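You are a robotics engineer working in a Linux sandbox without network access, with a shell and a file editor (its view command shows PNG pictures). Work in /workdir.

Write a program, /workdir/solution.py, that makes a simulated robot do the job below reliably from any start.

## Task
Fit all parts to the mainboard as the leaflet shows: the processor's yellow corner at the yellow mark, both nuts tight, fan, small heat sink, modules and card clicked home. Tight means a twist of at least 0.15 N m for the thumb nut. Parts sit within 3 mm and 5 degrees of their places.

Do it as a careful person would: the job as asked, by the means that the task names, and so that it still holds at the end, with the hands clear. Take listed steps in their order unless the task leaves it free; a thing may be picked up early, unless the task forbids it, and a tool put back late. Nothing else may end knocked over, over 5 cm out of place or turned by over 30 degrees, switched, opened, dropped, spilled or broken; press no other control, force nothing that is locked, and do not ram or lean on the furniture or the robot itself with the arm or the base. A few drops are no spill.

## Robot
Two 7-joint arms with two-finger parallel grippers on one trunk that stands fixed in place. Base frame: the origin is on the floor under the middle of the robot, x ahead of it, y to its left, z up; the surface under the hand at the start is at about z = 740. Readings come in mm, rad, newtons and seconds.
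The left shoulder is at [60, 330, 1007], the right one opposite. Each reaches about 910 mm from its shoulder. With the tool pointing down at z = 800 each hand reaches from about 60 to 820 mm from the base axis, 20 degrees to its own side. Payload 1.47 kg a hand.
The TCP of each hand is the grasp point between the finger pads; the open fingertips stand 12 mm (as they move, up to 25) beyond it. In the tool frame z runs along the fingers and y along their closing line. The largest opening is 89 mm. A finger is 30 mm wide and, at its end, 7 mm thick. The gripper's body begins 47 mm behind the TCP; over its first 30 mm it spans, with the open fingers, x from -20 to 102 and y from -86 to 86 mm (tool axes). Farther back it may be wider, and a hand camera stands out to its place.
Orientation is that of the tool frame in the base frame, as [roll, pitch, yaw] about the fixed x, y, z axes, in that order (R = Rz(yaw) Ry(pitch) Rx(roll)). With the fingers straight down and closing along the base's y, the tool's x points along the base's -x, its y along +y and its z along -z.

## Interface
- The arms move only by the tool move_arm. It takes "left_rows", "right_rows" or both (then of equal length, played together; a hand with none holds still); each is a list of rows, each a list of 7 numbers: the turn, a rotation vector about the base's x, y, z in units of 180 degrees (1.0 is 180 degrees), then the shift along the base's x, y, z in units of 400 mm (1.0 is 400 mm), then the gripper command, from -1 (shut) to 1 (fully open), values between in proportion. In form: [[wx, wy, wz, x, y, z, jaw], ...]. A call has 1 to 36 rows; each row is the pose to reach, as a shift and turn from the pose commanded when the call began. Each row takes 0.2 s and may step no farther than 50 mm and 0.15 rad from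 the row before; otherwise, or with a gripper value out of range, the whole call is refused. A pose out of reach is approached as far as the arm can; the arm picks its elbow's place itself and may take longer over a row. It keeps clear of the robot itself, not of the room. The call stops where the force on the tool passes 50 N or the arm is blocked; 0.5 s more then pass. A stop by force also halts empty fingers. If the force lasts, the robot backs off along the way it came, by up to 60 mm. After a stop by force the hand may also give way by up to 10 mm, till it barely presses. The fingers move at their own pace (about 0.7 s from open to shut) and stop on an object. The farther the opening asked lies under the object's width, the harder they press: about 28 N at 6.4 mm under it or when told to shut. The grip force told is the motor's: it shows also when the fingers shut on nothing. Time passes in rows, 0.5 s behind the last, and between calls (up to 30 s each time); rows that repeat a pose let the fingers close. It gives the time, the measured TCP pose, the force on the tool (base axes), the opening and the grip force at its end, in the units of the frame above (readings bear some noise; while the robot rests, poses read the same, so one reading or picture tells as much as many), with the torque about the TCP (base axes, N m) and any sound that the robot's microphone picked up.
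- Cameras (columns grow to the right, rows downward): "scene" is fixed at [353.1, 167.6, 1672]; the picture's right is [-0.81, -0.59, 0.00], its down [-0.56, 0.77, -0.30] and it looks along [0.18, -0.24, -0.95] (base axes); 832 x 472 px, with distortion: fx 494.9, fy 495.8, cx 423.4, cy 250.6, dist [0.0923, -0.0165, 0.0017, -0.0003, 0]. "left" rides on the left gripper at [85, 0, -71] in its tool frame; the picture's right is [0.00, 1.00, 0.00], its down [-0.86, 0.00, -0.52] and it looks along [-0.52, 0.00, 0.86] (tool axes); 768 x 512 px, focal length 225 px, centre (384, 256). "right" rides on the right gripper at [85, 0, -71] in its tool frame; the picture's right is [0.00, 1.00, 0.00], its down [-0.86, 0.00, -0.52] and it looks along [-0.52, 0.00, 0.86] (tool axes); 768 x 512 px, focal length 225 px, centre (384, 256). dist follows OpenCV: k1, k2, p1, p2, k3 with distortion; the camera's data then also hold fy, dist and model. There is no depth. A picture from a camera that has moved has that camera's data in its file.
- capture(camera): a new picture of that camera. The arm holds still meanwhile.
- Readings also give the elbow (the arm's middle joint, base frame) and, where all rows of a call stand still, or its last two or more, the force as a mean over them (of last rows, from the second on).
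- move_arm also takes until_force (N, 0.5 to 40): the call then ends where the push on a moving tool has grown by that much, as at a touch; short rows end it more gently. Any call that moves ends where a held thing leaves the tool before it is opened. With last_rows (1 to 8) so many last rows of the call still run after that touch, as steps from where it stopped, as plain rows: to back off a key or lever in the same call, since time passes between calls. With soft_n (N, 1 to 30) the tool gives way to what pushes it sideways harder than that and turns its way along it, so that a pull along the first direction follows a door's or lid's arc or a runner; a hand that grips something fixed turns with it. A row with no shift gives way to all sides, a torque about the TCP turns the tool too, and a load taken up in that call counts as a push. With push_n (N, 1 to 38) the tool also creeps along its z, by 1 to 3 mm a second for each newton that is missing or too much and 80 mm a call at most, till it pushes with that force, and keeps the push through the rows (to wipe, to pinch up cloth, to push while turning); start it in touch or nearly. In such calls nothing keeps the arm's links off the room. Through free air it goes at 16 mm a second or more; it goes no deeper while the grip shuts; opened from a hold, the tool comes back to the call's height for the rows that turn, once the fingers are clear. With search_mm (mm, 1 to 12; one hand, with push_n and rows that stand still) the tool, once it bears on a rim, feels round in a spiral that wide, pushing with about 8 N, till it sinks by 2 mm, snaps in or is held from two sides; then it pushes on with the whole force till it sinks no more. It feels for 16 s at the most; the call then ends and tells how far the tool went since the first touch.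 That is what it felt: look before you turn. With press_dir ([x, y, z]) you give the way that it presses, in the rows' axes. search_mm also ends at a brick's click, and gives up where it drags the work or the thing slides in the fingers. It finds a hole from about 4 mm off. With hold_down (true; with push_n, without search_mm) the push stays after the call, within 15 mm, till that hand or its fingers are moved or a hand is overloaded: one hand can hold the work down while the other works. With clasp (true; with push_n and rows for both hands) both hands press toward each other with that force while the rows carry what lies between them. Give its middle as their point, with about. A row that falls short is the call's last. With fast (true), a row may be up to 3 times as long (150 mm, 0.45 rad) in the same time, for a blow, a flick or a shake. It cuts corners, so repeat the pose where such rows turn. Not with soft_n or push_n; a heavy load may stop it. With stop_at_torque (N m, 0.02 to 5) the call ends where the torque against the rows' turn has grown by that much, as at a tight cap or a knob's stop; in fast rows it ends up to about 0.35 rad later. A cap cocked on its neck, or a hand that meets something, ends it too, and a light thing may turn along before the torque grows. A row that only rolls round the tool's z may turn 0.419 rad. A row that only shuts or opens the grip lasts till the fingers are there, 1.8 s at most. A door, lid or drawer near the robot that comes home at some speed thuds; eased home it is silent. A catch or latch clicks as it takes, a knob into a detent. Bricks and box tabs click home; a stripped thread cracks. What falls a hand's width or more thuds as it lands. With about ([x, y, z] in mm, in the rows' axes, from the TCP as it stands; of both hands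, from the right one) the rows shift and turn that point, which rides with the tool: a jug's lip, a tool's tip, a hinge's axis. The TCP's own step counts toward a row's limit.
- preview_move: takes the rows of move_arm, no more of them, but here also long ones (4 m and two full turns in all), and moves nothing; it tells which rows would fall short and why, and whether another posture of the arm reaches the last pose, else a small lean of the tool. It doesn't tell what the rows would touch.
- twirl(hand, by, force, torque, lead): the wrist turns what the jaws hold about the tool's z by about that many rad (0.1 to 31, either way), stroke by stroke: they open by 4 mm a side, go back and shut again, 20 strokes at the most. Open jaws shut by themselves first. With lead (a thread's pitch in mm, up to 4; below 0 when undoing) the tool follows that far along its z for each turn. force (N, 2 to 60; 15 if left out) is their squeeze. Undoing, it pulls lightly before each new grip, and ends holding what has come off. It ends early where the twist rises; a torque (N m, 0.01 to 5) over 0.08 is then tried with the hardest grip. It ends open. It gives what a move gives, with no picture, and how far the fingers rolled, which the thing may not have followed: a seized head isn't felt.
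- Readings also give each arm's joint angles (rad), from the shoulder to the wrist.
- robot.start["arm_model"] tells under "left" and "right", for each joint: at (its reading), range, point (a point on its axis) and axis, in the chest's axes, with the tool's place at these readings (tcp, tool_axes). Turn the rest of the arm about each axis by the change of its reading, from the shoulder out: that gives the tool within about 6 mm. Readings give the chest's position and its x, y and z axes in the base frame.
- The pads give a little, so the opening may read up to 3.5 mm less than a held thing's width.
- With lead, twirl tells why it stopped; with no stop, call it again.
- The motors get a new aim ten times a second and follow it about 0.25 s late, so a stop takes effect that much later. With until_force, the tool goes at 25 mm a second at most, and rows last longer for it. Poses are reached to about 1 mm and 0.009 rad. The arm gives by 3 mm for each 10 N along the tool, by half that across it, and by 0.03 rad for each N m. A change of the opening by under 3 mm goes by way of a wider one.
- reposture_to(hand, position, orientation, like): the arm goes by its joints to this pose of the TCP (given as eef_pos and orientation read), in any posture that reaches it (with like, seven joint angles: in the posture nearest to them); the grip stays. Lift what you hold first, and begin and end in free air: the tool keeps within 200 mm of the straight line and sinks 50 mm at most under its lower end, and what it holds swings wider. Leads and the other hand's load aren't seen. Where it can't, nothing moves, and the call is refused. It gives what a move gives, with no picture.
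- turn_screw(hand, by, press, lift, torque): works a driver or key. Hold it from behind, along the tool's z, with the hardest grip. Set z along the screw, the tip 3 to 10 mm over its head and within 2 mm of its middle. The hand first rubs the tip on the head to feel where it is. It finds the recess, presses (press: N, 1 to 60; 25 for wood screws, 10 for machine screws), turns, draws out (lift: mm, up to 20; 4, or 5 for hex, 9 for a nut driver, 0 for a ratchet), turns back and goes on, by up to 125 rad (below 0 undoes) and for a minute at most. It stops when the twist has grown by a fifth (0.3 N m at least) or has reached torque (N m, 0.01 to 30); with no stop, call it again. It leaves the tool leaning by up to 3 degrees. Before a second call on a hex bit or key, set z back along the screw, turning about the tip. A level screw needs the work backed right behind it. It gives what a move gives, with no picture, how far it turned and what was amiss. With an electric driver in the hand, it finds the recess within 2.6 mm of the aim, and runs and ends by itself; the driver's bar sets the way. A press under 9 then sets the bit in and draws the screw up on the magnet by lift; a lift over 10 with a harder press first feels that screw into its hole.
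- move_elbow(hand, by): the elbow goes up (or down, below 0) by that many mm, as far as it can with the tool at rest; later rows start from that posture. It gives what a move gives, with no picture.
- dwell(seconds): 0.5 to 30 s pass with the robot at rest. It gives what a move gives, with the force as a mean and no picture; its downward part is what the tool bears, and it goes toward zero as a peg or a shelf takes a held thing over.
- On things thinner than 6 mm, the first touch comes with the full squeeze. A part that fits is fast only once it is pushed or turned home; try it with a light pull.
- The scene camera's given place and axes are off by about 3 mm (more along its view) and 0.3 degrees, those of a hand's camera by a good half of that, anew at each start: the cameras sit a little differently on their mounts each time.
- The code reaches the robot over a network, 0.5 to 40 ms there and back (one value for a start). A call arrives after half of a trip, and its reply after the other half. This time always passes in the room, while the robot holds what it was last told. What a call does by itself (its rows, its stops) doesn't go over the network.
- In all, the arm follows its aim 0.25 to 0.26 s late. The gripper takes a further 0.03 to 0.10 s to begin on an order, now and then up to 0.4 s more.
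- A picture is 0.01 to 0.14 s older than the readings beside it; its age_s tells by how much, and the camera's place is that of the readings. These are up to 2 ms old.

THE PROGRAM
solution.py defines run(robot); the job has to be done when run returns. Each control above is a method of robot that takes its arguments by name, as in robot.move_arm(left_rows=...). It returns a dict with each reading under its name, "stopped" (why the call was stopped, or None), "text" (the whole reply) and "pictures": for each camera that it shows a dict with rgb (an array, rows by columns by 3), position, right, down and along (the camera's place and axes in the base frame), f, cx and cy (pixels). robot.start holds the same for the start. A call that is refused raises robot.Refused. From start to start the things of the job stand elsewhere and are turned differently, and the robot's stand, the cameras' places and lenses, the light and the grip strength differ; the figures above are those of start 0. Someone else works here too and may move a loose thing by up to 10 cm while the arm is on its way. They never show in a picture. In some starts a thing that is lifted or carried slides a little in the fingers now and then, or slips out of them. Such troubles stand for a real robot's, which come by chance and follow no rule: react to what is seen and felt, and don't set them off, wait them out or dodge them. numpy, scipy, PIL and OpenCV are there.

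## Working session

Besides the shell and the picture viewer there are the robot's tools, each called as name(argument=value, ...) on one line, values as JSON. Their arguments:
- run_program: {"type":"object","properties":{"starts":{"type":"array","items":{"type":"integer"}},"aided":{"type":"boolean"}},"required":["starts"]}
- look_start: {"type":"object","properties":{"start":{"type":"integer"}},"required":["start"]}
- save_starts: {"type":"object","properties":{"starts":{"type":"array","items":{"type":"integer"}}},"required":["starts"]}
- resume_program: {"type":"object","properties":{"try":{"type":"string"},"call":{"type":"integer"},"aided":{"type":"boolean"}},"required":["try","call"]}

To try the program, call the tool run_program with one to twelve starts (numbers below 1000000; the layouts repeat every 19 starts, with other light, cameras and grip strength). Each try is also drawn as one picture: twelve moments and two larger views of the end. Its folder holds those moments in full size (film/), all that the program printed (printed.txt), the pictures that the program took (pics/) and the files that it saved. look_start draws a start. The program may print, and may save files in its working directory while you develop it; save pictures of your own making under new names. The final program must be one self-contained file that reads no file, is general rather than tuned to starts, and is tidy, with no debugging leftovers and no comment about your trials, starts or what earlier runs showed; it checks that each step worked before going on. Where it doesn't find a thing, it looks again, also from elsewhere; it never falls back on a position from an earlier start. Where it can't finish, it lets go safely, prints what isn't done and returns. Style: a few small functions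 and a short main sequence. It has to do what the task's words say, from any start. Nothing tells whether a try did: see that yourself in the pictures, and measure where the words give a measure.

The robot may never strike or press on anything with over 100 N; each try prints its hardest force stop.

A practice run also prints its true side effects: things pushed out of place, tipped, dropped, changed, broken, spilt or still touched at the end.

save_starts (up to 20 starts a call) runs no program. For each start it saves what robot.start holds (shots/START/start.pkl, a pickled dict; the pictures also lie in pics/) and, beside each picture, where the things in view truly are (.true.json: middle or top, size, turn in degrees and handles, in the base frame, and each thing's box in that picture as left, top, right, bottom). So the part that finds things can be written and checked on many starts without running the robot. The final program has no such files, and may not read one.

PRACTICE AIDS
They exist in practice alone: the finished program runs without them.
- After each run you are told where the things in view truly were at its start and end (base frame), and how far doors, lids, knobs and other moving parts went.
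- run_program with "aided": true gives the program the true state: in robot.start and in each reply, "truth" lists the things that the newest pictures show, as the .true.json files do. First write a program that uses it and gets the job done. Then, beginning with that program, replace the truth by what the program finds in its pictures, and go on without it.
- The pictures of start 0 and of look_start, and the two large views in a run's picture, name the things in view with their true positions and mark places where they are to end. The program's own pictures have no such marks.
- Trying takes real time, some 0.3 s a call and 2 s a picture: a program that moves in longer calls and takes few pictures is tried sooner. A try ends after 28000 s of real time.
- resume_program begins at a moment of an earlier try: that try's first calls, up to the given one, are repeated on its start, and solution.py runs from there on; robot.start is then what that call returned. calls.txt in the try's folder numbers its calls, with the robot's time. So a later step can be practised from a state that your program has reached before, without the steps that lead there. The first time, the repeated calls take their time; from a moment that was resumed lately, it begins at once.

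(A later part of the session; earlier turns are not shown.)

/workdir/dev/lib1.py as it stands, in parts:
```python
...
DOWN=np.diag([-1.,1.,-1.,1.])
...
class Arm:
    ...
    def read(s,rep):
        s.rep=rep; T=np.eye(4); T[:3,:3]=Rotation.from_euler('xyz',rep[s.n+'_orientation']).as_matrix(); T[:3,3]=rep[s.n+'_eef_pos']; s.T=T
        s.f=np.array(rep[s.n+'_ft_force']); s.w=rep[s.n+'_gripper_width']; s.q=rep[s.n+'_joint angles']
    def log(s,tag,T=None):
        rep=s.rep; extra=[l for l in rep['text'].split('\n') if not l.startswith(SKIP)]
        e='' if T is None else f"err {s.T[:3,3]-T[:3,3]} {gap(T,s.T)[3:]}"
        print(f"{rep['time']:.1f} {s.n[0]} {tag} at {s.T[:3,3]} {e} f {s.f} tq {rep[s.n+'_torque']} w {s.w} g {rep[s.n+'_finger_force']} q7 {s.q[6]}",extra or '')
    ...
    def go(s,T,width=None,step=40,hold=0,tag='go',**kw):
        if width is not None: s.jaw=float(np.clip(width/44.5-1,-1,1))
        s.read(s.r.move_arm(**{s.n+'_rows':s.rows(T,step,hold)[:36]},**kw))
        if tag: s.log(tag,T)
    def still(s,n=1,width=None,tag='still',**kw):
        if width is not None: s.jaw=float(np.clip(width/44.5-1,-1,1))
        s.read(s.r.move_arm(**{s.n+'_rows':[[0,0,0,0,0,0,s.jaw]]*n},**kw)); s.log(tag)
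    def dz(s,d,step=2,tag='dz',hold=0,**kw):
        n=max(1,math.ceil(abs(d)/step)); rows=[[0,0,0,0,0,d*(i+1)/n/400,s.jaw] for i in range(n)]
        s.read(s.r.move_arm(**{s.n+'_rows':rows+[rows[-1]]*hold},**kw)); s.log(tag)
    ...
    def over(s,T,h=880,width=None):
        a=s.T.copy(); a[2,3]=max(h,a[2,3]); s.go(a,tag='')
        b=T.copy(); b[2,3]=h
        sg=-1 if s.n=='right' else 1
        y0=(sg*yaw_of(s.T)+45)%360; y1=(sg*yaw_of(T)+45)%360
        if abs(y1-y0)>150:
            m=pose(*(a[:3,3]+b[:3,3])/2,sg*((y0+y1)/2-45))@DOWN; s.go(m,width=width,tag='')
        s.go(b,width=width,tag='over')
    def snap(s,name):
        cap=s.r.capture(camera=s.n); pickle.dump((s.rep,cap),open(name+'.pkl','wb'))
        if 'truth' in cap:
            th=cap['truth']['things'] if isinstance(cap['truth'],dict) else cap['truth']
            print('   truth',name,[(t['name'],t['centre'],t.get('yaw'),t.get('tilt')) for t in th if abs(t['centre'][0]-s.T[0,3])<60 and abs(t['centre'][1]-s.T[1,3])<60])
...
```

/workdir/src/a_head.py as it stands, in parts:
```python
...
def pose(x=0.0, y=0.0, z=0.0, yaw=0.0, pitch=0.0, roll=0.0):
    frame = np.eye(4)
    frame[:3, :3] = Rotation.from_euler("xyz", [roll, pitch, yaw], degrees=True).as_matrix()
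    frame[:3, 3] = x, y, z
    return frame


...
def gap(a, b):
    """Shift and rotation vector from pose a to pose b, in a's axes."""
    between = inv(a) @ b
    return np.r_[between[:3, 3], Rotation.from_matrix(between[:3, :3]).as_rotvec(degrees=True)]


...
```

```bash
cd /workdir; cut -c1-330 runs/004_start2/printed.txt
```

```text
1.4 l go at [398.6 349.5 999.5] err [-1.4 -0.5 -0.5] [ 0.09 -0.06 -0.03] f [ 0.1 -0.4  0.3] tq [-0.02, -0.01, 0.01] w 88.8 g 0.0 q7 -2.723 
5.4 r over at [399.5 -59.7 879.5] err [-0.5  0.3 -0.5] [-0.02 -0.11 -0.07] f [ 0.1 -0.5  0.2] tq [0.0, -0.02, -0.03] w 39.8 g 0.0 q7 -0.899 
6.7 r go at [400.5 -61.  787.7] err [ 0.5 -1.  -2.3] [-0.02 -0.11 -0.07] f [ 0.2 -0.2 -0.3] tq [-0.01, 0.01, 0.0] w 39.8 g 0.0 q7 -1.105 
7.6 r servo at [400.4 -59.  790.5] err [0.4 1.  0.5] [ 0.32  0.29 -0.13] f [ 1.  -0.5 -1. ] tq [-0.01, 0.0, -0.01] w 39.8 g 0.1 q7 -1.108 
8.5 r servo at [399.6 -59.8 791.4] err [-0.4  0.2  1.4] [-0.09 -0.11  0.5 ] f [ 0.7  0.2 -0.1] tq [0.0, -0.01, 0.0] w 39.8 g 0.1 q7 -1.082 
9.4 r servo at [400.2 -60.4 789.8] err [ 0.2 -0.4 -0.2] [-0.03 -0.11 -0.07] f [-0.4  0.4  0. ] tq [0.0, 0.01, 0.02] w 39.8 g 0.1 q7 -1.098 
10.3 r servo at [399.6 -59.6 790.9] err [-0.4  0.4  0.9] [-0.09 -0.11 -0.01] f [ 0.2  0.  -0.6] tq [0.02, 0.04, 0.0] w 39.8 g 0.0 q7 -1.093 
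11.2 r servo at [400.3 -60.5 789.7] err [ 0.3 -0.5 -0.3] [-0.09 -0.11 -0.07] f [-0.2  0.6  0.2] tq [-0.01, 0.0, -0.02] w 39.8 g 0.0 q7 -1.098 
12.1 r servo at [399.6 -59.7 790.9] err [-0.4  0.3  0.9] [ 0.32  0.29 -0.13] f [-0.6  0.1  0. ] tq [-0.01, -0.02, 0.01] w 39.8 g 0.1 q7 -1.105 
13.2 r still at [399.6 -59.8 790.8]  f [-0.3 -0.2  0.2] tq [-0.05, -0.01, 0.0] w 39.8 g 0.1 q7 -1.105 
14.1 r small(0.5, 0) at [401.  -60.  789.6] err [ 0.5  0.  -0.4] [-0.38  0.29 -0.01] f [ 0.   0.2 -0.8] tq [0.01, 0.03, 0.01] w 39.8 g 0.1 q7 -1.1 
15.0 r small(0.5, 0) at [401.2 -59.9 789.6] err [ 0.2  0.1 -0.4] [-0.09 -0.11 -0.07] f [-0.2  1.   0.3] tq [0.01, -0.01, 0.0] w 39.8 g 0.1 q7 -1.1 
15.9 r small(-0.5, 0) at [399.9 -59.9 790.5] err [-0.6  0.1  0.5] [-0.02 -0.11 -0.07] f [-0.6 -0.2 -1. ] tq [0.02, -0.02, -0.03] w 39.8 g 0.1 q7 -1.093 
16.9 r small(0, 1) at [400.7 -59.1 789.6] err [ 0.2 -0.1 -0.4] [-0.09 -0.11 -0.07] f [-0.1  1.   1. ] tq [0.02, -0.04, -0.02] w 39.8 g 0.0 q7 -1.096 
17.8 r small(0, -1) at [400.5 -60.6 789.6] err [ 0.  -0.6 -0.4] [0.26 0.34 0.39] f [ 0.7  1.  -0.7] tq [-0.01, 0.0, -0.01] w 39.8 g 0.2 q7 -1.103 
18.7 r small(2, 0) at [401.9 -59.1 790.5] err [-0.6  0.9  0.5] [-0.09 -0.11 -0.07] f [ 0.4  0.3 -0.2] tq [-0.01, 0.0, -0.02] w 39.8 g 0.0 q7 -1.098 
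20.2 r down5 at [402.7 -59.6 786. ]  f [-0.2 -0.3  0.3] tq [0.03, 0.0, 0.01] w 39.8 g 0.1 q7 -1.112 
21.7 r down5 at [402.7 -60.  780.3]  f [ 0.7  0.  -0.9] tq [-0.03, 0.01, 0.0] w 39.8 g 0.1 q7 -1.122 
23.2 r down5 at [402.5 -60.  775.8]  f [-1.1 -0.3 -0.4] tq [0.02, 0.0, -0.04] w 39.8 g 0.0 q7 -1.134 
26.5 r touch at [403.3 -59.3 764.1]  f [0.7 0.  0.3] tq [0.04, -0.01, 0.02] w 39.8 g 0.1 q7 -1.161 ["stopped in row 14 (right hand): the force on the tool changed by as much as was asked; the commanded pose now lies on the row's line, as far along as the tool got"]
27.8 r still at [403.3 -59.4 764.1]  f [-0.1  0.4 -0.9] tq [-0.02, 0.01, 0.01] w 39.8 g 0.0 q7 -1.161 
29.1 r dz at [403.4 -59.4 764. ]  f [ 0.9 -1.   1.8] tq [0.01, 0.07, 0.02] w 39.8 g 0.5 q7 -1.162 
30.4 r dz at [403.4 -59.4 764. ]  f [-1.4 -1.6  5.1] tq [0.0, 0.03, 0.01] w 39.8 g 0.8 q7 -1.162 
31.7 r dz at [403.1 -60.1 769.6]  f [-0.5 -0.5 -0.2] tq [-0.02, 0.0, -0.02] w 39.8 g 0.2 q7 -1.147 
32.8 r still at [403.1 -60.1 769.6]  f [ 0.5 -0.7  0. ] tq [-0.02, -0.04, -0.03] w 5.1 g 0.1 q7 -1.147 
34.8 r touch at [403.5 -59.4 764.9]  f [ 0.1 -0.4  0.7] tq [0.0, 0.02, 0.03] w 5.1 g 0.0 q7 -1.157 ["stopped in row 7 (right hand): the force on the tool changed by as much as was asked; the commanded pose now lies on the row's line, as far along as the tool got"]
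36.1 r still at [403.5 -59.5 764.9]  f [-0.3  0.4  0.1] tq [-0.01, 0.0, 0.03] w 5.1 g 0.1 q7 -1.157 
37.4 r dz at [403.1 -59.8 764.9]  f [0.9 1.4 2.9] tq [0.0, -0.01, -0.02] w 5.1 g 0.1 q7 -1.157 
38.9 r dz at [403.3 -59.  774.4]  f [ 0.4  0.2 -0.3] tq [0.01, -0.02, 0.0] w 5.1 g 0.1 q7 -1.131 
42.9 r over at [ 422.6 -168.7  880.5] err [-0.91 -1.46  0.5 ] [ 0.38 -0.4  -0.11] f [-0.3  0.3 -0.1] tq [-0.03, 0.01, -0.02] w 49.6 g 0.0 q7 0.599 
48.7 r down at [ 423.9 -167.6  783.9] err [ 0.39 -0.36  0.04] [-0.02  0.   -0.11] f [1.  1.1 0.2] tq [0.04, 0.01, -0.01] w 49.6 g 0.2 q7 0.358 
49.6 r servo at [ 423.2 -166.9  784. ] err [-0.31  0.34  0.14] [0.02 0.   0.41] f [-0.7 -0.4 -0.8] tq [0.02, -0.02, 0.0] w 49.6 g 0.0 q7 0.37 
50.6 r servo at [ 424.3 -167.3  783.9] err [ 0.79 -0.06  0.04] [-0.03  0.   -0.11] f [-0.1  0.4 -0.4] tq [0.04, -0.01, -0.01] w 49.6 g 0.0 q7 0.358 
51.7 r grip at [ 424.8 -166.6  785.5]  f [0.1 1.1 4.2] tq [-0.07, -0.01, -0.01] w 36.0 g 28.3 q7 0.367 
   truth cpu_grip [('processor', [424.0, -168.0, 762.0], -95.0, 3), ('clock cell', [476.0, -170.0, 758.0], -95.0, 0), ('thumb nut', [411.0, -220.0, 764.0], -95.0, 0), ('thumb nut', [457.0, -224.0, 764.0], -95.0, 0), ('parts holder', [465.0, -195.0, 751.0], -95.0, 0)]
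53.2 r lift at [ 424.5 -166.3  803.8]  f [-1.  -0.3 -1.5] tq [0.03, -0.02, 0.01] w 36.0 g 28.4 q7 0.426 
54.5 r lift at [ 423.4 -167.   853.5]  f [ 0.4 -0.1 -0.5] tq [-0.02, -0.01, 0.02] w 36.0 g 27.9 q7 0.56 
   truth cpu_held [('processor', [423.0, -169.0, 830.0], -95.0, 3), ('clock cell', [476.0, -170.0, 758.0], -95.0, 0), ('thumb nut', [411.0, -220.0, 764.0], -95.0, 0), ('thumb nut', [457.0, -224.0, 764.0], -95.0, 0), ('parts holder', [465.0, -195.0, 751.0], -95.0, 0)]
56.9 r over at [582.8 -25.5 882.2] err [0.01 1.16 2.2 ] [-0.21  0.29  0.08] f [ 0.5 -0.1 -1. ] tq [-0.02, 0.02, -0.03] w 36.0 g 27.4 q7 0.401 
57.8 r go at [581.6 -26.3 811. ] err [-1.19  0.36 -0.06] [0.32 0.   0.08] f [ 0.3  0.4 -0.5] tq [-0.04, -0.02, -0.03] w 36.0 g 27.9 q7 0.346 
58.7 r servo at [582.8 -27.7 795.7] err [ 0.01 -1.04 -0.36] [ 0.21 -0.   -0.04] f [-0.1  0.1 -0.5] tq [0.0, -0.01, 0.0] w 36.0 g 28.2 q7 0.337 
59.6 r servo at [583.7 -26.4 795.8] err [ 0.91  0.26 -0.26] [-0.49 -0.    0.08] f [ 0.2 -0.3 -0.5] tq [-0.02, -0.03, 0.03] w 36.0 g 27.6 q7 0.347 
60.5 r servo at [583.4 -27.1 796.2] err [ 0.61 -0.44  0.14] [ 0.21 -0.   -0.5 ] f [ 0.   0.2 -0.7] tq [-0.01, 0.03, 0.03] w 36.0 g 27.9 q7 0.33 
61.4 r servo at [582.9 -26.6 796.2] err [0.11 0.06 0.14] [0.21 0.   0.08] f [ 0.4 -0.2 -0.5] tq [-0.03, 0.01, 0.01] w 36.0 g 28.1 q7 0.339 
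   truth cpu_over [('mainboard', [565.0, -25.0, 762.0], -95.0, 0), ('processor', [582.0, -28.0, 773.0], -95.0, 4)]
63.2 r touch at [582.9 -26.4 791.5]  f [0.1 0.4 0.1] tq [0.01, 0.0, 0.02] w 36.0 g 27.7 q7 0.337 ["stopped in row 6 (right hand): the force on the tool changed by as much as was asked; the commanded pose now lies on the row's line, as far along as the tool got"]
63.2 r rel at [582.9 -26.4 791.5] err [0.11 0.26 5.44] [0.21 0.   0.02] f [0.1 0.4 0.1] tq [0.01, 0.0, 0.02] w 36.0 g 27.7 q7 0.337 ["stopped in row 6 (right hand): the force on the tool changed by as much as was asked; the commanded pose now lies on the row's line, as far along as the tool got"]
64.3 r still at [583.1 -26.5 791.8]  f [-0.2  0.  -1.6] tq [-0.01, 0.03, 0.02] w 36.0 g 28.1 q7 0.337 
   truth cpu_touch [('mainboard', [565.0, -25.0, 762.0], -95.0, 0), ('processor', [583.0, -28.0, 768.0], -95.0, 4)]
65.2 r still at [582.7 -26.9 791.8]  f [ 0.5 -0.2  0.7] tq [-0.02, 0.02, 0.01] w 48.0 g 0.1 q7 0.337 
66.5 r dz at [581.5 -26.9 831. ]  f [0.  1.3 0.9] tq [-0.01, 0.0, -0.01] w 48.0 g 0.0 q7 0.363 
   truth cpu_left [('mainboard', [565.0, -25.0, 762.0], -95.0, 0), ('processor', [583.0, -28.0, 765.0], -96.0, 5)]
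67.7 r still at [581.5 -26.8 831. ]  f [ 0.3 -0.7 -0.2] tq [0.01, 0.01, -0.03] w 9.7 g 0.0 q7 0.363 
68.5 r go at [584.  -25.8 800. ] err [ 1.21  0.86 -0.01] [-0.21 -0.29  0.02] f [-1.2  0.  -0.5] tq [-0.02, -0.04, 0.01] w 9.7 g 0.1 q7 0.353 
71.2 r touch at [584.4 -26.6 794.2]  f [-0.7 -0.2  0.6] tq [0.0, -0.02, 0.01] w 9.7 g 0.2 q7 0.349 ["stopped in row 11 (right hand): the force on the tool changed by as much as was asked; the commanded pose now lies on the row's line, as far along as the tool got"]
71.2 r rel at [584.4 -26.6 794.2] err [1.61 0.06 2.19] [-0.21 -0.29  0.02] f [-0.7 -0.2  0.6] tq [0.0, -0.02, 0.01] w 9.7 g 0.2 q7 0.349 ["stopped in row 11 (right hand): the force on the tool changed by as much as was asked; the commanded pose now lies on the row's line, as far along as the tool got"]
72.8 r still at [585.4 -25.4 791.7]  f [-3.9 -0.3 12.1] tq [-0.09, 0.08, -0.01] w 9.9 g 0.6 q7 0.349 
72.8 r rel at [585.4 -25.4 791.7] err [ 2.61  1.26 -0.31] [-0.21 -0.23  0.02] f [-3.9 -0.3 12.1] tq [-0.09, 0.08, -0.01] w 9.9 g 0.6 q7 0.349 
73.8 r dz at [583.8 -25.9 825.7]  f [ 0.   0.2 -0.8] tq [0.0, 0.03, 0.0] w 9.8 g 0.1 q7 0.37 
75.1 r still at [583.9 -26.  825.8]  f [0.  1.3 0.8] tq [-0.04, 0.0, -0.03] w 88.8 g 0.1 q7 0.37 
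   truth cpu_pressed [('mainboard', [565.0, -25.0, 762.0], -95.0, 0), ('processor', [583.0, -27.0, 763.0], -95.0, 0)]
79.3 r over at [ 635.5 -233.1  880.5] err [-0.63 -0.46  0.5 ] [-0.21  0.23  0.28] f [-0.9 -0.1 -0.2] tq [0.02, -0.01, 0.01] w 66.0 g 0.1 q7 -1.62 
85.2 r down at [ 636.3 -232.7  772.9] err [ 0.17 -0.06 -0.38] [-0.03 -0.    0.4 ] f [-0.8 -0.1  0.2] tq [0.03, 0.0, -0.03] w 66.0 g 0.0 q7 -1.663 
86.2 r servo at [ 636.4 -232.6  772.9] err [ 0.27  0.04 -0.38] [-0.03  0.   -0.12] f [0.3 0.2 0. ] tq [-0.01, 0.04, 0.01] w 66.0 g 0.0 q7 -1.672 
87.1 r servo at [ 635.  -232.6  772.9] err [-1.13  0.04 -0.38] [-0.03  0.   -0.12] f [0.5 0.4 0.5] tq [0.01, 0.01, 0.02] w 66.0 g 0.2 q7 -1.67 
88.5 r grip at [ 635.3 -232.6  773.2]  f [-0.5  1.1  0.8] tq [-0.01, -0.03, -0.03] w 51.7 g 27.7 q7 -1.674 
   truth big_grip [('large heat sink', [635.0, -233.0, 756.0], -84.0, 0)]
90.0 r lift at [ 636.5 -232.3  794.2]  f [-0.7 -0.6 -1.1] tq [-0.02, 0.01, -0.01] w 51.7 g 27.8 q7 -1.663 
91.3 r lift at [ 636.8 -233.2  842.7]  f [ 0.5  0.3 -0.1] tq [0.01, -0.02, 0.02] w 51.7 g 28.1 q7 -1.655 
   truth big_held [('large heat sink', [637.0, -233.0, 825.0], -84.0, 0)]
94.0 r over at [581.7 -27.5 881.3] err [-1.09 -0.84  1.3 ] [-0.09  0.   -0.11] f [-0.3 -0.3 -1.7] tq [0.03, 0.04, 0.01] w 51.7 g 28.3 q7 -1.066 
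94.9 r go at [584.4 -25.  833.5] err [ 1.61  1.66 -1.78] [ 0.09 -0.23  0.41] f [ 0.6  1.1 -1. ] tq [0.0, 0.0, -0.02] w 51.7 g 27.7 q7 -1.066 
95.8 r servo at [581.6 -27.5 818.7] err [-1.19 -0.84  0.42] [ 0.03 -0.   -0.22] f [ 0.2 -0.2 -1.4] tq [0.0, 0.04, -0.01] w 51.7 g 28.0 q7 -1.082 
96.7 r servo at [582.8 -26.5 818.8] err [0.01 0.16 0.52] [ 0.03 -0.   -0.22] f [-0.2 -0.1 -0.2] tq [-0.05, -0.02, 0.01] w 51.7 g 27.6 q7 -1.08 
97.6 r servo at [582.2 -26.9 818.1] err [-0.59 -0.24 -0.18] [0.03 0.   0.29] f [-0.4  0.  -1.2] tq [0.01, -0.04, -0.01] w 51.7 g 27.9 q7 -1.073 
98.5 r servo at [582.9 -26.3 817.8] err [ 0.11  0.36 -0.48] [-0.03  0.   -0.22] f [ 0.   0.1 -1.5] tq [-0.03, 0.02, -0.01] w 51.7 g 27.9 q7 -1.08 
   truth big_over [('mainboard', [565.0, -25.0, 762.0], -95.0, 0), ('processor', [583.0, -27.0, 763.0], -95.0, 0), ('large heat sink', [583.0, -27.0, 800.0], -95.0, 0)]
103.3 r touch at [583.6 -26.7 800.1]  f [ 0.6 -0.2  0.2] tq [-0.03, 0.01, -0.02] w 51.7 g 27.8 q7 -1.084 ["stopped in row 21 (right hand): the force on the tool changed by as much as was asked; the commanded pose now lies on the row's line, as far along as the tool got"]
103.3 r rel at [583.6 -26.7 800.1] err [ 0.81 -0.04 -0.18] [-0.03  0.   -0.22] f [ 0.6 -0.2  0.2] tq [-0.03, 0.01, -0.02] w 51.7 g 27.8 q7 -1.084 ["stopped in row 21 (right hand): the force on the tool changed by as much as was asked; the commanded pose now lies on the row's line, as far along as the tool got"]
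104.8 r still at [583.8 -26.6 800.1]  f [-4.6 -2.4  8.5] tq [-0.1, 0.1, -0.06] w 51.7 g 27.7 q7 -1.082 
104.8 r rel at [583.8 -26.6 800.1] err [ 1.01  0.06 -0.18] [-0.03 -0.    0.01] f [-4.6 -2.4  8.5] tq [-0.1, 0.1, -0.06] w 51.7 g 27.7 q7 -1.082 
   truth big_touch [('mainboard', [565.0, -25.0, 762.0], -95.0, 0), ('processor', [583.0, -27.0, 763.0], -95.0, 0), ('large heat sink', [584.0, -27.0, 782.0], -95.0, 0)]
106.6 r still at [583.7 -26.7 800. ]  f [-0.7  0.2  1.2] tq [-0.01, 0.01, 0.01] w 62.5 g 0.1 q7 -1.084 
108.1 r dz at [584.2 -26.2 844.3]  f [-0.9  0.4  0.4] tq [0.01, 0.02, -0.02] w 62.5 g 0.0 q7 -1.066 
   truth big_left [('mainboard', [565.0, -25.0, 762.0], -95.0, 0), ('processor', [583.0, -27.0, 763.0], -95.0, 0), ('large heat sink', [583.0, -27.0, 782.0], -95.0, 0)]
111.9 r over at [ 456.1 -225.3  880.6] err [-0.64 -1.    0.6 ] [ 0.21  0.11 -0.05] f [0.5 0.  0.3] tq [-0.03, -0.02, 0.05] w 34.1 g 0.0 q7 0.389 
117.9 r down at [ 455.5 -224.8  794.3] err [-1.24 -0.5  -0.62] [0.09 0.29 0.12] f [ 0.6  0.4 -0.4] tq [0.02, 0.0, -0.03] w 34.1 g 0.1 q7 0.239 
118.8 r servo at [ 457.3 -223.   795.1] err [0.56 1.3  0.18] [0.03 0.29 0.12] f [0.8 0.8 0.1] tq [-0.01, -0.03, -0.03] w 34.1 g 0.0 q7 0.241 
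119.7 r servo at [ 456.3 -225.2  795. ] err [-0.44 -0.9   0.08] [ 0.03 -0.23 -0.34] f [-0.3 -0.3  0.2] tq [-0.02, -0.03, 0.03] w 34.1 g 0.1 q7 0.227 
121.0 r grip at [ 456.3 -225.1  795.2]  f [ 0.  -0.4  0.6] tq [0.01, -0.04, 0.03] w 21.6 g 27.7 q7 0.229 
   truth nut_grip [('clock cell', [476.0, -170.0, 758.0], -95.0, 0), ('thumb nut', [411.0, -220.0, 764.0], -95.0, 0), ('thumb nut', [457.0, -225.0, 765.0], -95.0, 2), ('parts holder', [465.0, -195.0, 751.0], -95.0, 0)]
122.5 r lift at [ 457.5 -226.4  814. ]  f [ 0.4  0.3 -1.4] tq [0.01, -0.02, 0.02] w 21.6 g 28.0 q7 0.271 
123.8 r lift at [ 456.9 -225.   865.8]  f [ 0.4 -0.2  0.1] tq [-0.01, 0.01, 0.0] w 21.6 g 27.9 q7 0.37 
   truth nut_held [('clock cell', [476.0, -170.0, 758.0], -95.0, 0), ('thumb nut', [411.0, -221.0, 764.0], -95.0, 0), ('thumb nut', [458.0, -225.0, 835.0], -95.0, 2), ('parts holder', [466.0, -195.0, 751.0], -95.0, 0)]
126.1 r over at [577.2 -75.3 878.4] err [-0.97  1.14 -1.6 ] [-0.09  0.06 -0.15] f [ 0.5 -0.3  0.4] tq [0.02, 0.04, -0.01] w 21.6 g 28.0 q7 0.398 
126.9 r go at [578.1 -78.4 855.8] err [-0.07 -1.96 -1.12] [-0.09 -0.    0.08] f [0.4 0.3 1.3] tq [0.0, 0.02, -0.03] w 21.6 g 27.8 q7 0.374 
127.8 r servo at [578.2 -75.1 836.7] err [ 0.03  1.34 -0.22] [-0.09 -0.    0.08] f [ 0.8  0.3 -0.4] tq [0.01, -0.01, 0.03] w 21.6 g 27.8 q7 0.368 
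128.7 r servo at [578.9 -76.  837.8] err [0.73 0.44 0.88] [-0.09 -0.    0.08] f [ 0.4 -0.4 -0.3] tq [0.01, -0.02, 0.01] w 21.6 g 27.3 q7 0.368 
129.6 r servo at [578.  -76.6 836.9] err [-0.17 -0.16 -0.02] [-0.09 -0.    0.08] f [0. 1. 0.] tq [0.05, 0.0, 0.0] w 21.6 g 28.1 q7 0.367 
   truth nut_over [('mainboard', [565.0, -25.0, 762.0], -95.0, 0), ('processor', [583.0, -27.0, 763.0], -95.0, 0), ('large heat sink', [583.0, -27.0, 782.0], -95.0, 0), ('thumb nut', [579.0, -76.0, 806.0], -96.0, 2)]
133.0 r touch at [577.5 -76.8 824.5]  f [0.5 0.2 0.5] tq [-0.05, 0.03, 0.02] w 21.6 g 28.0 q7 0.361 ["stopped in row 14 (right hand): the force on the tool changed by as much as was asked; the commanded pose now lies on the row's line, as far along as the tool got"]
133.0 r rel at [577.5 -76.8 824.5] err [-0.67 -0.36  2.58] [-0.21 -0.    0.08] f [0.5 0.2 0.5] tq [-0.05, 0.03, 0.02] w 21.6 g 28.0 q7 0.361 ["stopped in row 14 (right hand): the force on the tool changed by as much as was asked; the commanded pose now lies on the row's line, as far along as the tool got"]
   truth nut_touch [('mainboard', [565.0, -25.0, 762.0], -95.0, 0), ('processor', [583.0, -27.0, 763.0], -95.0, 0), ('large heat sink', [583.0, -28.0, 782.0], -95.0, 0), ('thumb nut', [578.0, -77.0, 794.0], -96.0, 0)]
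170.7 r twirl at [577.9 -77.  823.5] err [-0.27 -0.56  1.58] [  1.22  -0.22 147.67] f [ 0.8 -0.1  0. ] tq [0.02, 0.0, -0.01] w 32.4 g 0.0 q7 2.875 ['fingers rolled: 12.008', 'strokes: 5']
216.2 r twirl at [577.2 -77.8 820.8] err [-0.97 -1.36 -1.12] [  1.33   0.58 115.93] f [-0.4  0.  -0.1] tq [-0.02, 0.01, 0.01] w 32.4 g 0.1 q7 2.41 ['fingers rolled: 12.008', 'strokes: 5']
261.4 r twirl at [577.7 -77.6 819.6] err [-0.47 -1.16 -2.32] [ 1.02  0.99 83.38] f [ 0.4 -0.2  0.3] tq [0.0, 0.0, 0.02] w 32.4 g 0.1 q7 1.915 ['fingers rolled: 12.008', 'strokes: 5']
262.7 r dz at [575.6 -77.5 857.1]  f [ -0.6   1.7 -14.4] tq [0.06, 0.25, -0.04] w 21.9 g 27.0 q7 1.927 
   truth nut_left [('mainboard', [564.0, -36.0, 786.0], -99.0, 16), ('processor', [582.0, -39.0, 787.0], -99.0, 16), ('large heat sink', [584.0, -34.0, 805.0], -99.0, 15), ('thumb nut', [576.0, -80.0, 826.0], -1.0, 16)]
```

```bash
cd /workdir; tail -9 runs/004_start2/calls.txt; cat >> dev/lib1.py <<'EOF'
def stroke(A,ang,dz=0,tag='stroke',**kw):
    n=math.ceil(abs(ang)/kw.pop('per',0.41)); z=A.T[:3,2]; rows=[]
    for i in range(n):
        a=ang*(i+1)/n; v=Rotation.from_rotvec(z*a).as_rotvec()
        rows.append([float(x) for x in [*(v/np.pi),0,0,dz*(i+1)/n/400,A.jaw]])
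    A.read(A.r.move_arm(**{A.n+'_rows':rows},**kw)); A.log(tag)
EOF
cat > /tmp/e4.py <<'EOF'
def run(robot):
    L=Arm(robot,'left'); R=Arm(robot,'right')
    R.still(1,32); stroke(R,-2.9,tag='back')
    done=False
    for k in range(9):
        R.still(1,0,'grip')
        try: stroke(R,5.2,0,stop_at_torque=0.2)
        except robot.Refused as e: print(e); break
        stop=R.rep['stopped']; R.still(3); R.snap(f'n{k}')
        if stop:
            for j in range(3): stroke(R,0.05,0); R.still(3)
            break
        R.still(1,32); stroke(R,-5.2,tag='back')
    R.still(1,32); R.dz(50,20)
    # accuracy
    T=pose(500,200,850,90)@DOWN; L.over(T); L.go(T,hold=1)
    def rel(d,n=1,hold=0,w=(0,0,0)):
        p0=L.T.copy(); q0=np.array(L.q)
        rows=[[*(np.array(w)*(i+1)/n/180),*(np.array(d)*(i+1)/n/400),1.0] for i in range(n)]; rows=[[float(x) for x in r] for r in rows]
        L.read(robot.move_arm(left_rows=rows+[rows[-1]]*hold)); rel.c+=d
        print(d,n,'err',L.T[:3,3]-rel.c,gap(T,L.T)[3:],'dq',np.round((np.array(L.q)-q0)*1000).astype(int))
    rel.c=T[:3,3].copy()
    for k in range(3): rel((0,0,10),2); rel((0,0,-10),2)
    for k in range(6): rel((0,0,-1))
    for k in range(4): rel((0,0,-3),3)
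    for k in range(6): rel((0.3,0,0))
    for k in range(4): rel((0,0.3,0))
    for k in range(3): rel((0,0,0.02))
    for k in range(3): rel((0,0,-3),10)
    for k in range(3): rel((0,0,-3),1,4)
EOF
cat src/a_head.py dev/lib1.py /tmp/e4.py > solution.py
```

```text
116 129.6 s move_arm
117 129.7 s capture
118 133.0 s move_arm
119 133.0 s capture
120 170.7 s twirl
121 216.2 s twirl
122 261.4 s twirl
123 262.7 s move_arm
124 262.7 s capture
```

resume_program(try="004_start2", call=119, aided=true)

```text
start 2: the program ran to its end; ended at 267 s after 96 calls; force stops 0; side effects: none; picture: runs/005_start2/film.png
truly, at the start (base frame, mm): mainboard middle [565.0, -25.0, 762.0], turned -95.0 degrees; processor middle [424.0, -167.0, 761.0], turned -95.0 degrees; large heat sink middle [636.0, -233.0, 755.0], turned -84.0 degrees; clock cell middle [476.0, -170.0, 758.0], turned -95.0 degrees; thumb nut middle [411.0, -220.0, 764.0], turned -95.0 degrees; thumb nut middle [457.0, -224.0, 764.0], turned -95.0 degrees; processor fan middle [717.0, 125.0, 747.0], turned -82.0 degrees; small heat sink middle [637.0, 175.0, 749.0], turned 163.0 degrees; flash module middle [519.0, -199.0, 767.0], turned -95.0 degrees; video card middle [509.0, 103.0, 777.0], turned 0.0 degrees; memory module middle [510.0, 176.0, 764.0], turned 0.0 degrees; memory module middle [510.0, 141.0, 764.0], turned 0.0 degrees; parts holder middle [465.0, -195.0, 751.0], turned -95.0 degrees; card holder middle [510.0, 141.0, 749.0], turned -90.0 degrees; large red button middle [508.0, 410.0, 755.0], turned -90.0 degrees; large green button middle [568.0, 410.0, 755.0], turned -90.0 degrees
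truly, at the end (base frame, mm): mainboard middle [565.0, -26.0, 762.0], turned -95.0 degrees; processor middle [583.0, -27.0, 763.0], turned -95.0 degrees; large heat sink middle [583.0, -29.0, 783.0], turned -95.0 degrees; clock cell middle [476.0, -170.0, 758.0], turned -95.0 degrees; thumb nut middle [411.0, -221.0, 764.0], turned -95.0 degrees; thumb nut middle [578.0, -77.0, 788.0], turned 92.0 degrees; processor fan middle [717.0, 125.0, 747.0], turned -82.0 degrees; small heat sink middle [637.0, 175.0, 749.0], turned 163.0 degrees; flash module middle [519.0, -200.0, 767.0], turned -95.0 degrees; video card middle [509.0, 103.0, 777.0], turned 0.0 degrees; memory module middle [510.0, 176.0, 764.0], turned 0.0 degrees; memory module middle [510.0, 141.0, 764.0], turned 0.0 degrees; card holder middle [510.0, 141.0, 749.0], turned -90.0 degrees; parts holder middle [465.0, -195.0, 751.0], turned -95.0 degrees; large red button middle [508.0, 410.0, 755.0], turned -90.0 degrees; large green button middle [568.0, 410.0, 755.0], turned -90.0 degrees
-0.21 -0.12  0.3 ] dq [ -9  23   9  10  22 -26 -15]
(0, 0, 10) 2 err [-0.3  1.4  1.7] [-0.09 -0.11  0.3 ] dq [  6 -26  -4  -6 -24  25  17]
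(0, 0, -10) 2 err [-0.1  1.4  1.9] [-0.09 -0.11  0.3 ] dq [ 59  37 -61   5  47 -23 -33]
(0, 0, -1) 1 err [-0.1  1.2  1.6] [-0.09 -0.11  0.3 ] dq [-2  3  2  1  2 -4 -2]
(0, 0, -1) 1 err [0.  0.6 1.1] [-0.09 -0.11  0.3 ] dq [-2  4  2  0  3 -3 -2]
(0, 0, -1) 1 err [-0.2  0.8  0.8] [-0.21 -0.12  0.3 ] dq [-1  3  1  2  4 -4 -1]
(0, 0, -1) 1 err [-0.1  0.7  2. ] [-0.09 -0.11  0.3 ] dq [0 0 0 0 0 0 0]
(0, 0, -1) 1 err [-0.1  1.   0.9] [-0.21 -0.12  0.3 ] dq [-2  5  4  0  5 -3 -4]
(0, 0, -1) 1 err [0.5 0.1 1.2] [-0.09 -0.11  0.3 ] dq [-2  5  2 -2  5 -4 -3]
(0, 0, -3) 3 err [0.1 0.9 1.5] [-0.09 -0.11  0.3 ] dq [-3  4  1  6  5 -7 -6]
(0, 0, -3) 3 err [0.4 0.6 1.2] [-0.09 -0.11  0.3 ] dq [-4  9  5  1 11 -7 -7]
(0, 0, -3) 3 err [-0.3 -0.8  0.8] [-0.21 -0.12  0.41] dq [-1  8  7  0  7 -6 -1]
(0, 0, -3) 3 err [0.4 0.6 0.8] [-0.09 -0.11  0.3 ] dq [-7  7  4  4  9 -9 -9]
(0.3, 0, 0) 1 err [ 0.4 -0.4  0.9] [-0.09 -0.11  0.3 ] dq [ 0  2  2 -4  1  2  0]
(0.3, 0, 0) 1 err [ 0.2 -0.3  2.1] [-0.09 -0.11  0.3 ] dq [ 0 -2 -2  0 -3  1  2]
(0.3, 0, 0) 1 err [0.7 0.3 1. ] [-0.09 -0.11  0.3 ] dq [-4  4  2 -1  5 -1 -4]
(0.3, 0, 0) 1 err [-0.   0.   1.3] [-0.09 -0.11  0.3 ] dq [ 2 -2  0  0 -2  1  0]
(0.3, 0, 0) 1 err [-0.2  0.   1.3] [-0.09 -0.11  0.3 ] dq [0 0 0 0 0 0 0]
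(0.3, 0, 0) 1 err [0.3 0.6 1.4] [-0.09 -0.11  0.3 ] dq [-2  4  0 -2  2  0 -2]
(0, 0.3, 0) 1 err [0.2 0.3 1.3] [-0.09 -0.11  0.3 ] dq [0 0 0 0 0 0 0]
(0, 0.3, 0) 1 err [ 0.2 -0.   1.3] [-0.09 -0.11  0.3 ] dq [ 0 -2  0  0  0  0  0]
(0, 0.3, 0) 1 err [ 0.2 -0.2  1.3] [-0.09 -0.11  0.3 ] dq [0 2 0 0 0 0 0]
(0, 0.3, 0) 1 err [1.2 0.2 1.6] [-0.09 -0.11  0.3 ] dq [-3  1  0 -2  2  0 -3]
(0, 0, 0.02) 1 err [1.1  0.2  1.48] [-0.09 -0.11  0.3 ] dq [0 0 0 0 0 0 0]
(0, 0, 0.02) 1 err [1.1  0.2  1.46] [-0.09 -0.11  0.3 ] dq [0 0 0 0 0 0 0]
(0, 0, 0.02) 1 err [1.1  0.2  1.44] [-0.09 -0.11  0.3 ] dq [0 0 0 0 0 0 0]
(0, 0, -3) 10 err [-0.1   1.4   0.54] [-0.09 -0.11  0.3 ] dq [ -4   4   5   7   5 -10  -5]
(0, 0, -3) 10 err [0.4  0.4  0.54] [-0.09 -0.11  0.3 ] dq [-5 12  5 -2 11 -5 -7]
(0, 0, -3) 10 err [0.3  0.6  0.34] [-0.09 -0.11  0.3 ] dq [-4  7  5  2  8 -9 -7]
(0, 0, -3) 1 err [0.6  0.8  1.44] [-0.09 -0.11  0.3 ] dq [-3  4  4  2  6 -5 -4]
(0, 0, -3) 1 err [0.3  0.8  1.24] [-0.09 -0.11  0.3 ] dq [-5  8  5  2  8 -7 -5]
(0, 0, -3) 1 err [0.3  0.7  1.54] [-0.09 -0.11  0.3 ] dq [-4  7  5  1  7 -7 -5]
```

```bash
cd /workdir; ls runs; cut -c1-300 runs/005*/printed.txt
```

```text
002_start2
003_start2
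004_start2
005_start2
134.7 r still at [577.7 -76.8 823.5]  f [0.5 0.  0.1] tq [0.01, -0.01, 0.02] w 32.2 g 0.0 q7 0.347 
136.8 r back at [578.  -77.3 824.5]  f [-0.5  0.  -0.5] tq [0.0, 0.01, -0.01] w 32.2 g 0.1 q7 -2.314 
137.7 r grip at [577.8 -77.1 824.6]  f [-0.5  0.5  0.8] tq [0.02, 0.04, 0.0] w 20.5 g 27.7 q7 -2.314 
141.5 r stroke at [577.8 -76.7 823.7]  f [-0.2  0.  -0.1] tq [0.03, -0.02, -0.02] w 20.5 g 27.8 q7 2.443 
142.6 r still at [577.9 -76.7 823.7]  f [-1.7  1.7 -0.2] tq [0.02, 0.0, 0.01] w 20.5 g 28.3 q7 2.442 
   truth n0 [('mainboard', [565.0, -25.0, 762.0], -95.0, 0), ('processor', [583.0, -27.0, 763.0], -95.0, 0), ('large heat sink', [583.0, -27.0, 782.0], -95.0, 0), ('thumb nut', [578.0, -77.0, 793.0], -33.0, 0)]
144.3 r still at [578.7 -76.5 823.9]  f [ 0.3  0.1 -0.2] tq [-0.01, 0.0, -0.02] w 32.1 g 0.1 q7 2.442 
147.6 r back at [577.8 -77.5 823.8]  f [-0.3 -0.1 -1.3] tq [0.06, 0.0, -0.01] w 32.1 g 0.1 q7 -2.321 
148.5 r grip at [578.  -77.3 824. ]  f [0.6 0.4 0.2] tq [0.02, -0.02, -0.03] w 20.8 g 27.7 q7 -2.321 
152.3 r stroke at [577.8 -76.6 823.2]  f [ 0.7  1.8 -1.6] tq [-0.03, -0.03, -0.01] w 20.8 g 27.8 q7 2.452 
153.4 r still at [577.8 -76.6 823.2]  f [ 0.8  1.  -2.8] tq [0.0, 0.0, -0.03] w 20.8 g 27.8 q7 2.452 
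   truth n1 [('mainboard', [565.0, -25.0, 762.0], -95.0, 0), ('processor', [583.0, -27.0, 763.0], -95.0, 0), ('large heat sink', [583.0, -27.0, 782.0], -95.0, 0), ('thumb nut', [578.0, -77.0, 793.0], 28.0, 0)]
155.1 r still at [577.9 -76.6 824. ]  f [-0.6 -0.2 -1. ] tq [-0.03, 0.03, 0.0] w 31.8 g 0.1 q7 2.452 
158.2 r back at [577.9 -76.6 823.6]  f [-1.  -0.2  0.1] tq [0.0, -0.01, 0.01] w 31.8 g 0.1 q7 -2.327 
159.3 r grip at [577.7 -77.  824.2]  f [-1.2 -1.6  1.9] tq [-0.06, 0.04, 0.01] w 21.1 g 27.9 q7 -2.318 
162.4 r stroke at [577.6 -76.9 823.5]  f [-1.4  0.  -0.1] tq [0.01, 0.04, 0.02] w 21.0 g 28.2 q7 2.45 
163.5 r still at [577.6 -77.  823.5]  f [-1.1 -0.8 -0.1] tq [0.04, -0.01, -0.03] w 21.0 g 28.3 q7 2.449 
   truth n2 [('mainboard', [565.0, -25.0, 762.0], -95.0, 0), ('processor', [583.0, -27.0, 763.0], -95.0, 0), ('large heat sink', [583.0, -27.0, 782.0], -95.0, 0), ('thumb nut', [578.0, -77.0, 792.0], 90.0, 0)]
164.5 r still at [577.9 -77.2 823.9]  f [ 0.6  0.1 -0.2] tq [-0.01, -0.01, 0.02] w 32.1 g 0.1 q7 2.447 
167.7 r back at [578.  -76.5 824.9]  f [-0.5  0.6 -0.1] tq [0.02, 0.03, -0.01] w 32.1 g 0.1 q7 -2.316 
168.6 r grip at [577.4 -77.  824.4]  f [ 0.2 -0.5  0.4] tq [-0.03, 0.03, -0.03] w 21.2 g 28.0 q7 -2.314 
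171.7 r stroke at [577.6 -76.9 823.8]  f [-0.6 -0.9  0.5] tq [0.01, 0.03, -0.02] w 21.2 g 27.7 q7 2.45 
172.8 r still at [577.6 -76.9 823.8]  f [0.  0.2 0.3] tq [0.01, 0.03, -0.03] w 21.2 g 27.6 q7 2.447 
   truth n3 [('mainboard', [565.0, -25.0, 762.0], -95.0, 0), ('processor', [583.0, -27.0, 763.0], -95.0, 0), ('large heat sink', [583.0, -27.0, 782.0], -95.0, 0), ('thumb nut', [578.0, -77.0, 791.0], 151.0, 0)]
173.8 r still at [577.6 -76.8 823.9]  f [-0.4  0.7 -0.5] tq [-0.03, 0.0, -0.01] w 32.0 g 0.0 q7 2.447 
176.9 r back at [577.1 -77.1 823.6]  f [ 0.1 -0.2  0.2] tq [-0.01, 0.02, 0.0] w 32.0 g 0.0 q7 -2.321 
177.8 r grip at [577.7 -77.4 823.7]  f [1.6 0.4 0.9] tq [0.04, 0.0, 0.01] w 21.1 g 27.5 q7 -2.323 
181.6 r stroke at [577.7 -76.8 823.1]  f [ 1.7 -0.7 -2. ] tq [0.05, 0.06, 0.0] w 21.1 g 27.7 q7 2.452 
182.8 r still at [577.7 -76.9 823.2]  f [ 0.4  0.2 -3.2] tq [0.08, 0.06, 0.0] w 21.1 g 27.7 q7 2.45 
   truth n4 [('mainboard', [565.0, -26.0, 762.0], -95.0, 0), ('processor', [583.0, -27.0, 763.0], -95.0, 0), ('large heat sink', [583.0, -28.0, 782.0], -95.0, 0), ('thumb nut', [578.0, -77.0, 791.0], -149.0, 0)]
184.4 r still at [577.6 -76.9 824. ]  f [-0.4 -0.5 -0.1] tq [0.02, -0.01, -0.03] w 32.1 g 0.1 q7 2.452 
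187.5 r back at [577.1 -76.1 824.4]  f [0.2 0.8 0.3] tq [-0.01, 0.01, 0.03] w 32.1 g 0.0 q7 -2.311 
188.4 r grip at [577.2 -77.2 824.2]  f [-1.5 -1.4  0.4] tq [-0.04, 0.02, -0.01] w 21.1 g 28.2 q7 -2.311 
191.6 r stroke at [577.3 -77.3 823.5]  f [-2.2 -2.5 -0.1] tq [0.02, -0.03, 0.02] w 21.1 g 27.7 q7 2.461 
192.7 r still at [577.4 -77.3 823.5]  f [-2.9 -2.1  0.3] tq [0.05, 0.08, -0.03] w 21.1 g 27.4 q7 2.459 
   truth n5 [('mainboard', [565.0, -26.0, 762.0], -95.0, 0), ('processor', [583.0, -27.0, 763.0], -95.0, 0), ('large heat sink', [583.0, -28.0, 782.0], -95.0, 0), ('thumb nut', [578.0, -77.0, 790.0], -90.0, 0)]
193.6 r still at [578.  -76.4 824.5]  f [0.5 1.  1.1] tq [-0.01, -0.04, -0.01] w 32.1 g 0.1 q7 2.45 
196.7 r back at [577.9 -76.6 824.5]  f [-0.7 -0.5 -0.9] tq [0.03, -0.02, 0.0] w 32.1 g 0.0 q7 -2.314 
197.6 r grip at [577.6 -77.2 824.4]  f [-2.   0.9  0.8] tq [0.03, -0.01, 0.04] w 20.8 g 28.3 q7 -2.313 
200.7 r stroke at [577.6 -77.1 823.8]  f [-2.   1.4  0.9] tq [0.03, 0.05, 0.04] w 20.8 g 27.3 q7 2.459 
201.8 r still at [577.6 -77.1 823.8]  f [-3.4  0.6 -1.1] tq [0.08, 0.06, 0.01] w 20.8 g 27.7 q7 2.459 
   truth n6 [('mainboard', [565.0, -26.0, 762.0], -95.0, 0), ('processor', [583.0, -27.0, 763.0], -95.0, 0), ('large heat sink', [583.0, -28.0, 783.0], -95.0, 0), ('thumb nut', [578.0, -77.0, 789.0], -29.0, 0)]
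202.7 r still at [578.4 -77.6 823.9]  f [-0.5 -0.3  0.5] tq [0.01, -0.03, 0.02] w 32.1 g 0.1 q7 2.457 
205.8 r back at [578.6 -77.2 823.1]  f [0.5 0.1 0.5] tq [0.0, 0.02, 0.02] w 32.1 g 0.0 q7 -2.306 
206.9 r grip at [578.4 -77.3 823.2]  f [-1.2 -1.   0.6] tq [-0.03, -0.02, -0.04] w 21.3 g 28.3 q7 -2.306 
210.1 r stroke at [578.2 -76.5 822.8]  f [0.1 1.1 0.3] tq [0.02, 0.0, 0.0] w 21.3 g 27.5 q7 2.456 
211.9 r still at [578.3 -76.6 822.9]  f [ 0.   0.4 -1.7] tq [0.08, 0.04, -0.03] w 21.3 g 27.8 q7 2.456 
   truth n7 [('mainboard', [565.0, -26.0, 762.0], -95.0, 0), ('processor', [583.0, -27.0, 763.0], -95.0, 0), ('large heat sink', [583.0, -28.0, 783.0], -95.0, 2), ('thumb nut', [578.0, -77.0, 789.0], 31.0, 0)]
213.6 r still at [578.1 -76.8 823.4]  f [ 0.8 -0.6 -0.3] tq [-0.01, -0.03, 0.0] w 32.0 g 0.0 q7 2.457 
216.7 r back at [577.6 -77.4 824.3]  f [0.2 0.  0.1] tq [0.0, 0.0, -0.05] w 32.0 g 0.1 q7 -2.304 
217.6 r grip at [577.6 -77.3 824.1]  f [ 0.5 -0.2  0.2] tq [0.01, 0.0, 0.01] w 21.3 g 28.0 q7 -2.3 
220.7 r stroke at [577.6 -77.  823.6]  f [-2.6  0.9 -0.3] tq [-0.1, -0.03, 0.02] w 21.3 g 27.7 q7 2.447 
221.8 r still at [577.6 -76.9 823.5]  f [-2.5  0.5 -0.2] tq [-0.06, 0.02, -0.03] w 21.3 g 27.9 q7 2.447 
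   truth n8 [('mainboard', [565.0, -26.0, 762.0], -95.0, 0), ('processor', [583.0, -27.0, 763.0], -95.0, 0), ('large heat sink', [583.0, -29.0, 783.0], -95.0, 3), ('thumb nut', [578.0, -77.0, 788.0], 92.0, 0)]
222.8 r still at [578.2 -77.  824. ]  f [-0.1 -0.1 -0.5] tq [0.02, 0.01, 0.0] w 31.9 g 0.1 q7 2.449 
225.9 r back at [578.2 -77.  824.5]  f [-1.1 -0.3 -0.3] tq [0.0, -0.01, 0.0] w 31.9 g 0.0 q7 -2.314 
226.6 r still at [578.2 -77.2 824.5]  f [0.5 0.  0.3] tq [-0.01, 0.03, 0.01] w 31.9 g 0.0 q7 -2.314 
227.7 r dz at [577.3 -76.2 873.6]  f [ 0.5 -0.1 -0.2] tq [-0.03, -0.01, 0.05] w 31.9 g 0.0 q7 -2.314 
231.3 l over at [499.8 199.5 878.8] err [-0.2 -0.5 -1.2] [ 0.02  0.11 -0.33] f [0.2 0.5 1.2] tq [-0.01, -0.03, -0.03] w 88.8 g 0.1 q7 -1.347 
232.2 l go at [500.  200.3 851.2] err [0.  0.3 1.2] [-0.21 -0.12  0.3 ] f [0.  0.9 0.3] tq [0.02, 0.0, 0.01] w 88.8 g 0.1 q7 -1.403 
(0, 0, 10) 2 err [-0.2  0.7  1.2] [-0.09 -0.06  0.41] dq [  3 -26  -4  -7 -26  27  17]
(0, 0, -10) 2 err [0.6 0.3 2.1] [-0.09 -0.11  0.3 ] dq [ -8  25   9   3  23 -23 -15]
(0, 0, 10) 2 err [0.2 0.9 2.3] [-0.09 -0.11  0.3 ] dq [  3 -27  -5  -5 -26  24  15]
(0, 0, -10) 2 err [-0.1  1.7  1.6] [-0.21 -0.12  0.3 ] dq [ -9  23   9  10  22 -26 -15]
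(0, 0, 10) 2 err [-0.3  1.4  1.7] [-0.09 -0.11  0.3 ] dq [  6 -26  -4  -6 -24  25  17]
(0, 0, -10) 2 err [-0.1  1.4  1.9] [-0.09 -0.11  0.3 ] dq [ 59  37 -61   5  47 -23 -33]
(0, 0, -1) 1 err [-0.1  1.2  1.6] [-0.09 -0.11  0.3 ] dq [-2  3  2  1  2 -4 -2]
(0, 0, -1) 1 err [0.  0.6 1.1] [-0.09 -0.11  0.3 ] dq [-2  4  2  0  3 -3 -2]
(0, 0, -1) 1 err [-0.2  0.8  0.8] [-0.21 -0.12  0.3 ] dq [-1  3  1  2  4 -4 -1]
(0, 0, -1) 1 err [-0.1  0.7  2. ] [-0.09 -0.11  0.3 ] dq [0 0 0 0 0 0 0]
(0, 0, -1) 1 err [-0.1  1.   0.9] [-0.21 -0.12  0.3 ] dq [-2  5  4  0  5 -3 -4]
(0, 0, -1) 1 err [0.5 0.1 1.2] [-0.09 -0.11  0.3 ] dq [-2  5  2 -2  5 -4 -3]
(0, 0, -3) 3 err [0.1 0.9 1.5] [-0.09 -0.11  0.3 ] dq [-3  4  1  6  5 -7 -6]
(0, 0, -3) 3 err [0.4 0.6 1.2] [-0.09 -0.11  0.3 ] dq [-4  9  5  1 11 -7 -7]
(0, 0, -3) 3 err [-0.3 -0.8  0.8] [-0.21 -0.12  0.41] dq [-1  8  7  0  7 -6 -1]
(0, 0, -3) 3 err [0.4 0.6 0.8] [-0.09 -0.11  0.3 ] dq [-7  7  4  4  9 -9 -9]
(0.3, 0, 0) 1 err [ 0.4 -0.4  0.9] [-0.09 -0.11  0.3 ] dq [ 0  2  2 -4  1  2  0]
(0.3, 0, 0) 1 err [ 0.2 -0.3  2.1] [-0.09 -0.11  0.3 ] dq [ 0 -2 -2  0 -3  1  2]
(0.3, 0, 0) 1 err [0.7 0.3 1. ] [-0.09 -0.11  0.3 ] dq [-4  4  2 -1  5 -1 -4]
(0.3, 0, 0) 1 err [-0.   0.   1.3] [-0.09 -0.11  0.3 ] dq [ 2 -2  0  0 -2  1  0]
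(0.3, 0, 0) 1 err [-0.2  0.   1.3] [-0.09 -0.11  0.3 ] dq [0 0 0 0 0 0 0]
(0.3, 0, 0) 1 err [0.3 0.6 1.4] [-0.09 -0.11  0.3 ] dq [-2  4  0 -2  2  0 -2]
(0, 0.3, 0) 1 err [0.2 0.3 1.3] [-0.09 -0.11  0.3 ] dq [0 0 0 0 0 0 0]
(0, 0.3, 0) 1 err [ 0.2 -0.   1.3] [-0.09 -0.11  0.3 ] dq [ 0 -2  0  0  0  0  0]
(0, 0.3, 0) 1 err [ 0.2 -0.2  1.3] [-0.09 -0.11  0.3 ] dq [0 2 0 0 0 0 0]
(0, 0.3, 0) 1 err [1.2 0.2 1.6] [-0.09 -0.11  0.3 ] dq [-3  1  0 -2  2  0 -3]
(0, 0, 0.02) 1 err [1.1  0.2  1.48] [-0.09 -0.11  0.3 ] dq [0 0 0 0 0 0 0]
(0, 0, 0.02) 1 err [1.1  0.2  1.46] [-0.09 -0.11  0.3 ] dq [0 0 0 0 0 0 0]
(0, 0, 0.02) 1 err [1.1  0.2  1.44] [-0.09 -0.11  0.3 ] dq [0 0 0 0 0 0 0]
(0, 0, -3) 10 err [-0.1   1.4   0.54] [-0.09 -0.11  0.3 ] dq [ -4   4   5   7   5 -10  -5]
(0, 0, -3) 10 err [0.4  0.4  0.54] [-0.09 -0.11  0.3 ] dq [-5 12  5 -2 11 -5 -7]
(0, 0, -3) 10 err [0.3  0.6  0.34] [-0.09 -0.11  0.3 ] dq [-4  7  5  2  8 -9 -7]
(0, 0, -3) 1 err [0.6  0.8  1.44] [-0.09 -0.11  0.3 ] dq [-3  4  4  2  6 -5 -4]
(0, 0, -3) 1 err [0.3  0.8  1.24] [-0.09 -0.11  0.3 ] dq [-5  8  5  2  8 -7 -5]
(0, 0, -3) 1 err [0.3  0.7  1.54] [-0.09 -0.11  0.3 ] dq [-4  7  5  1  7 -7 -5]
```

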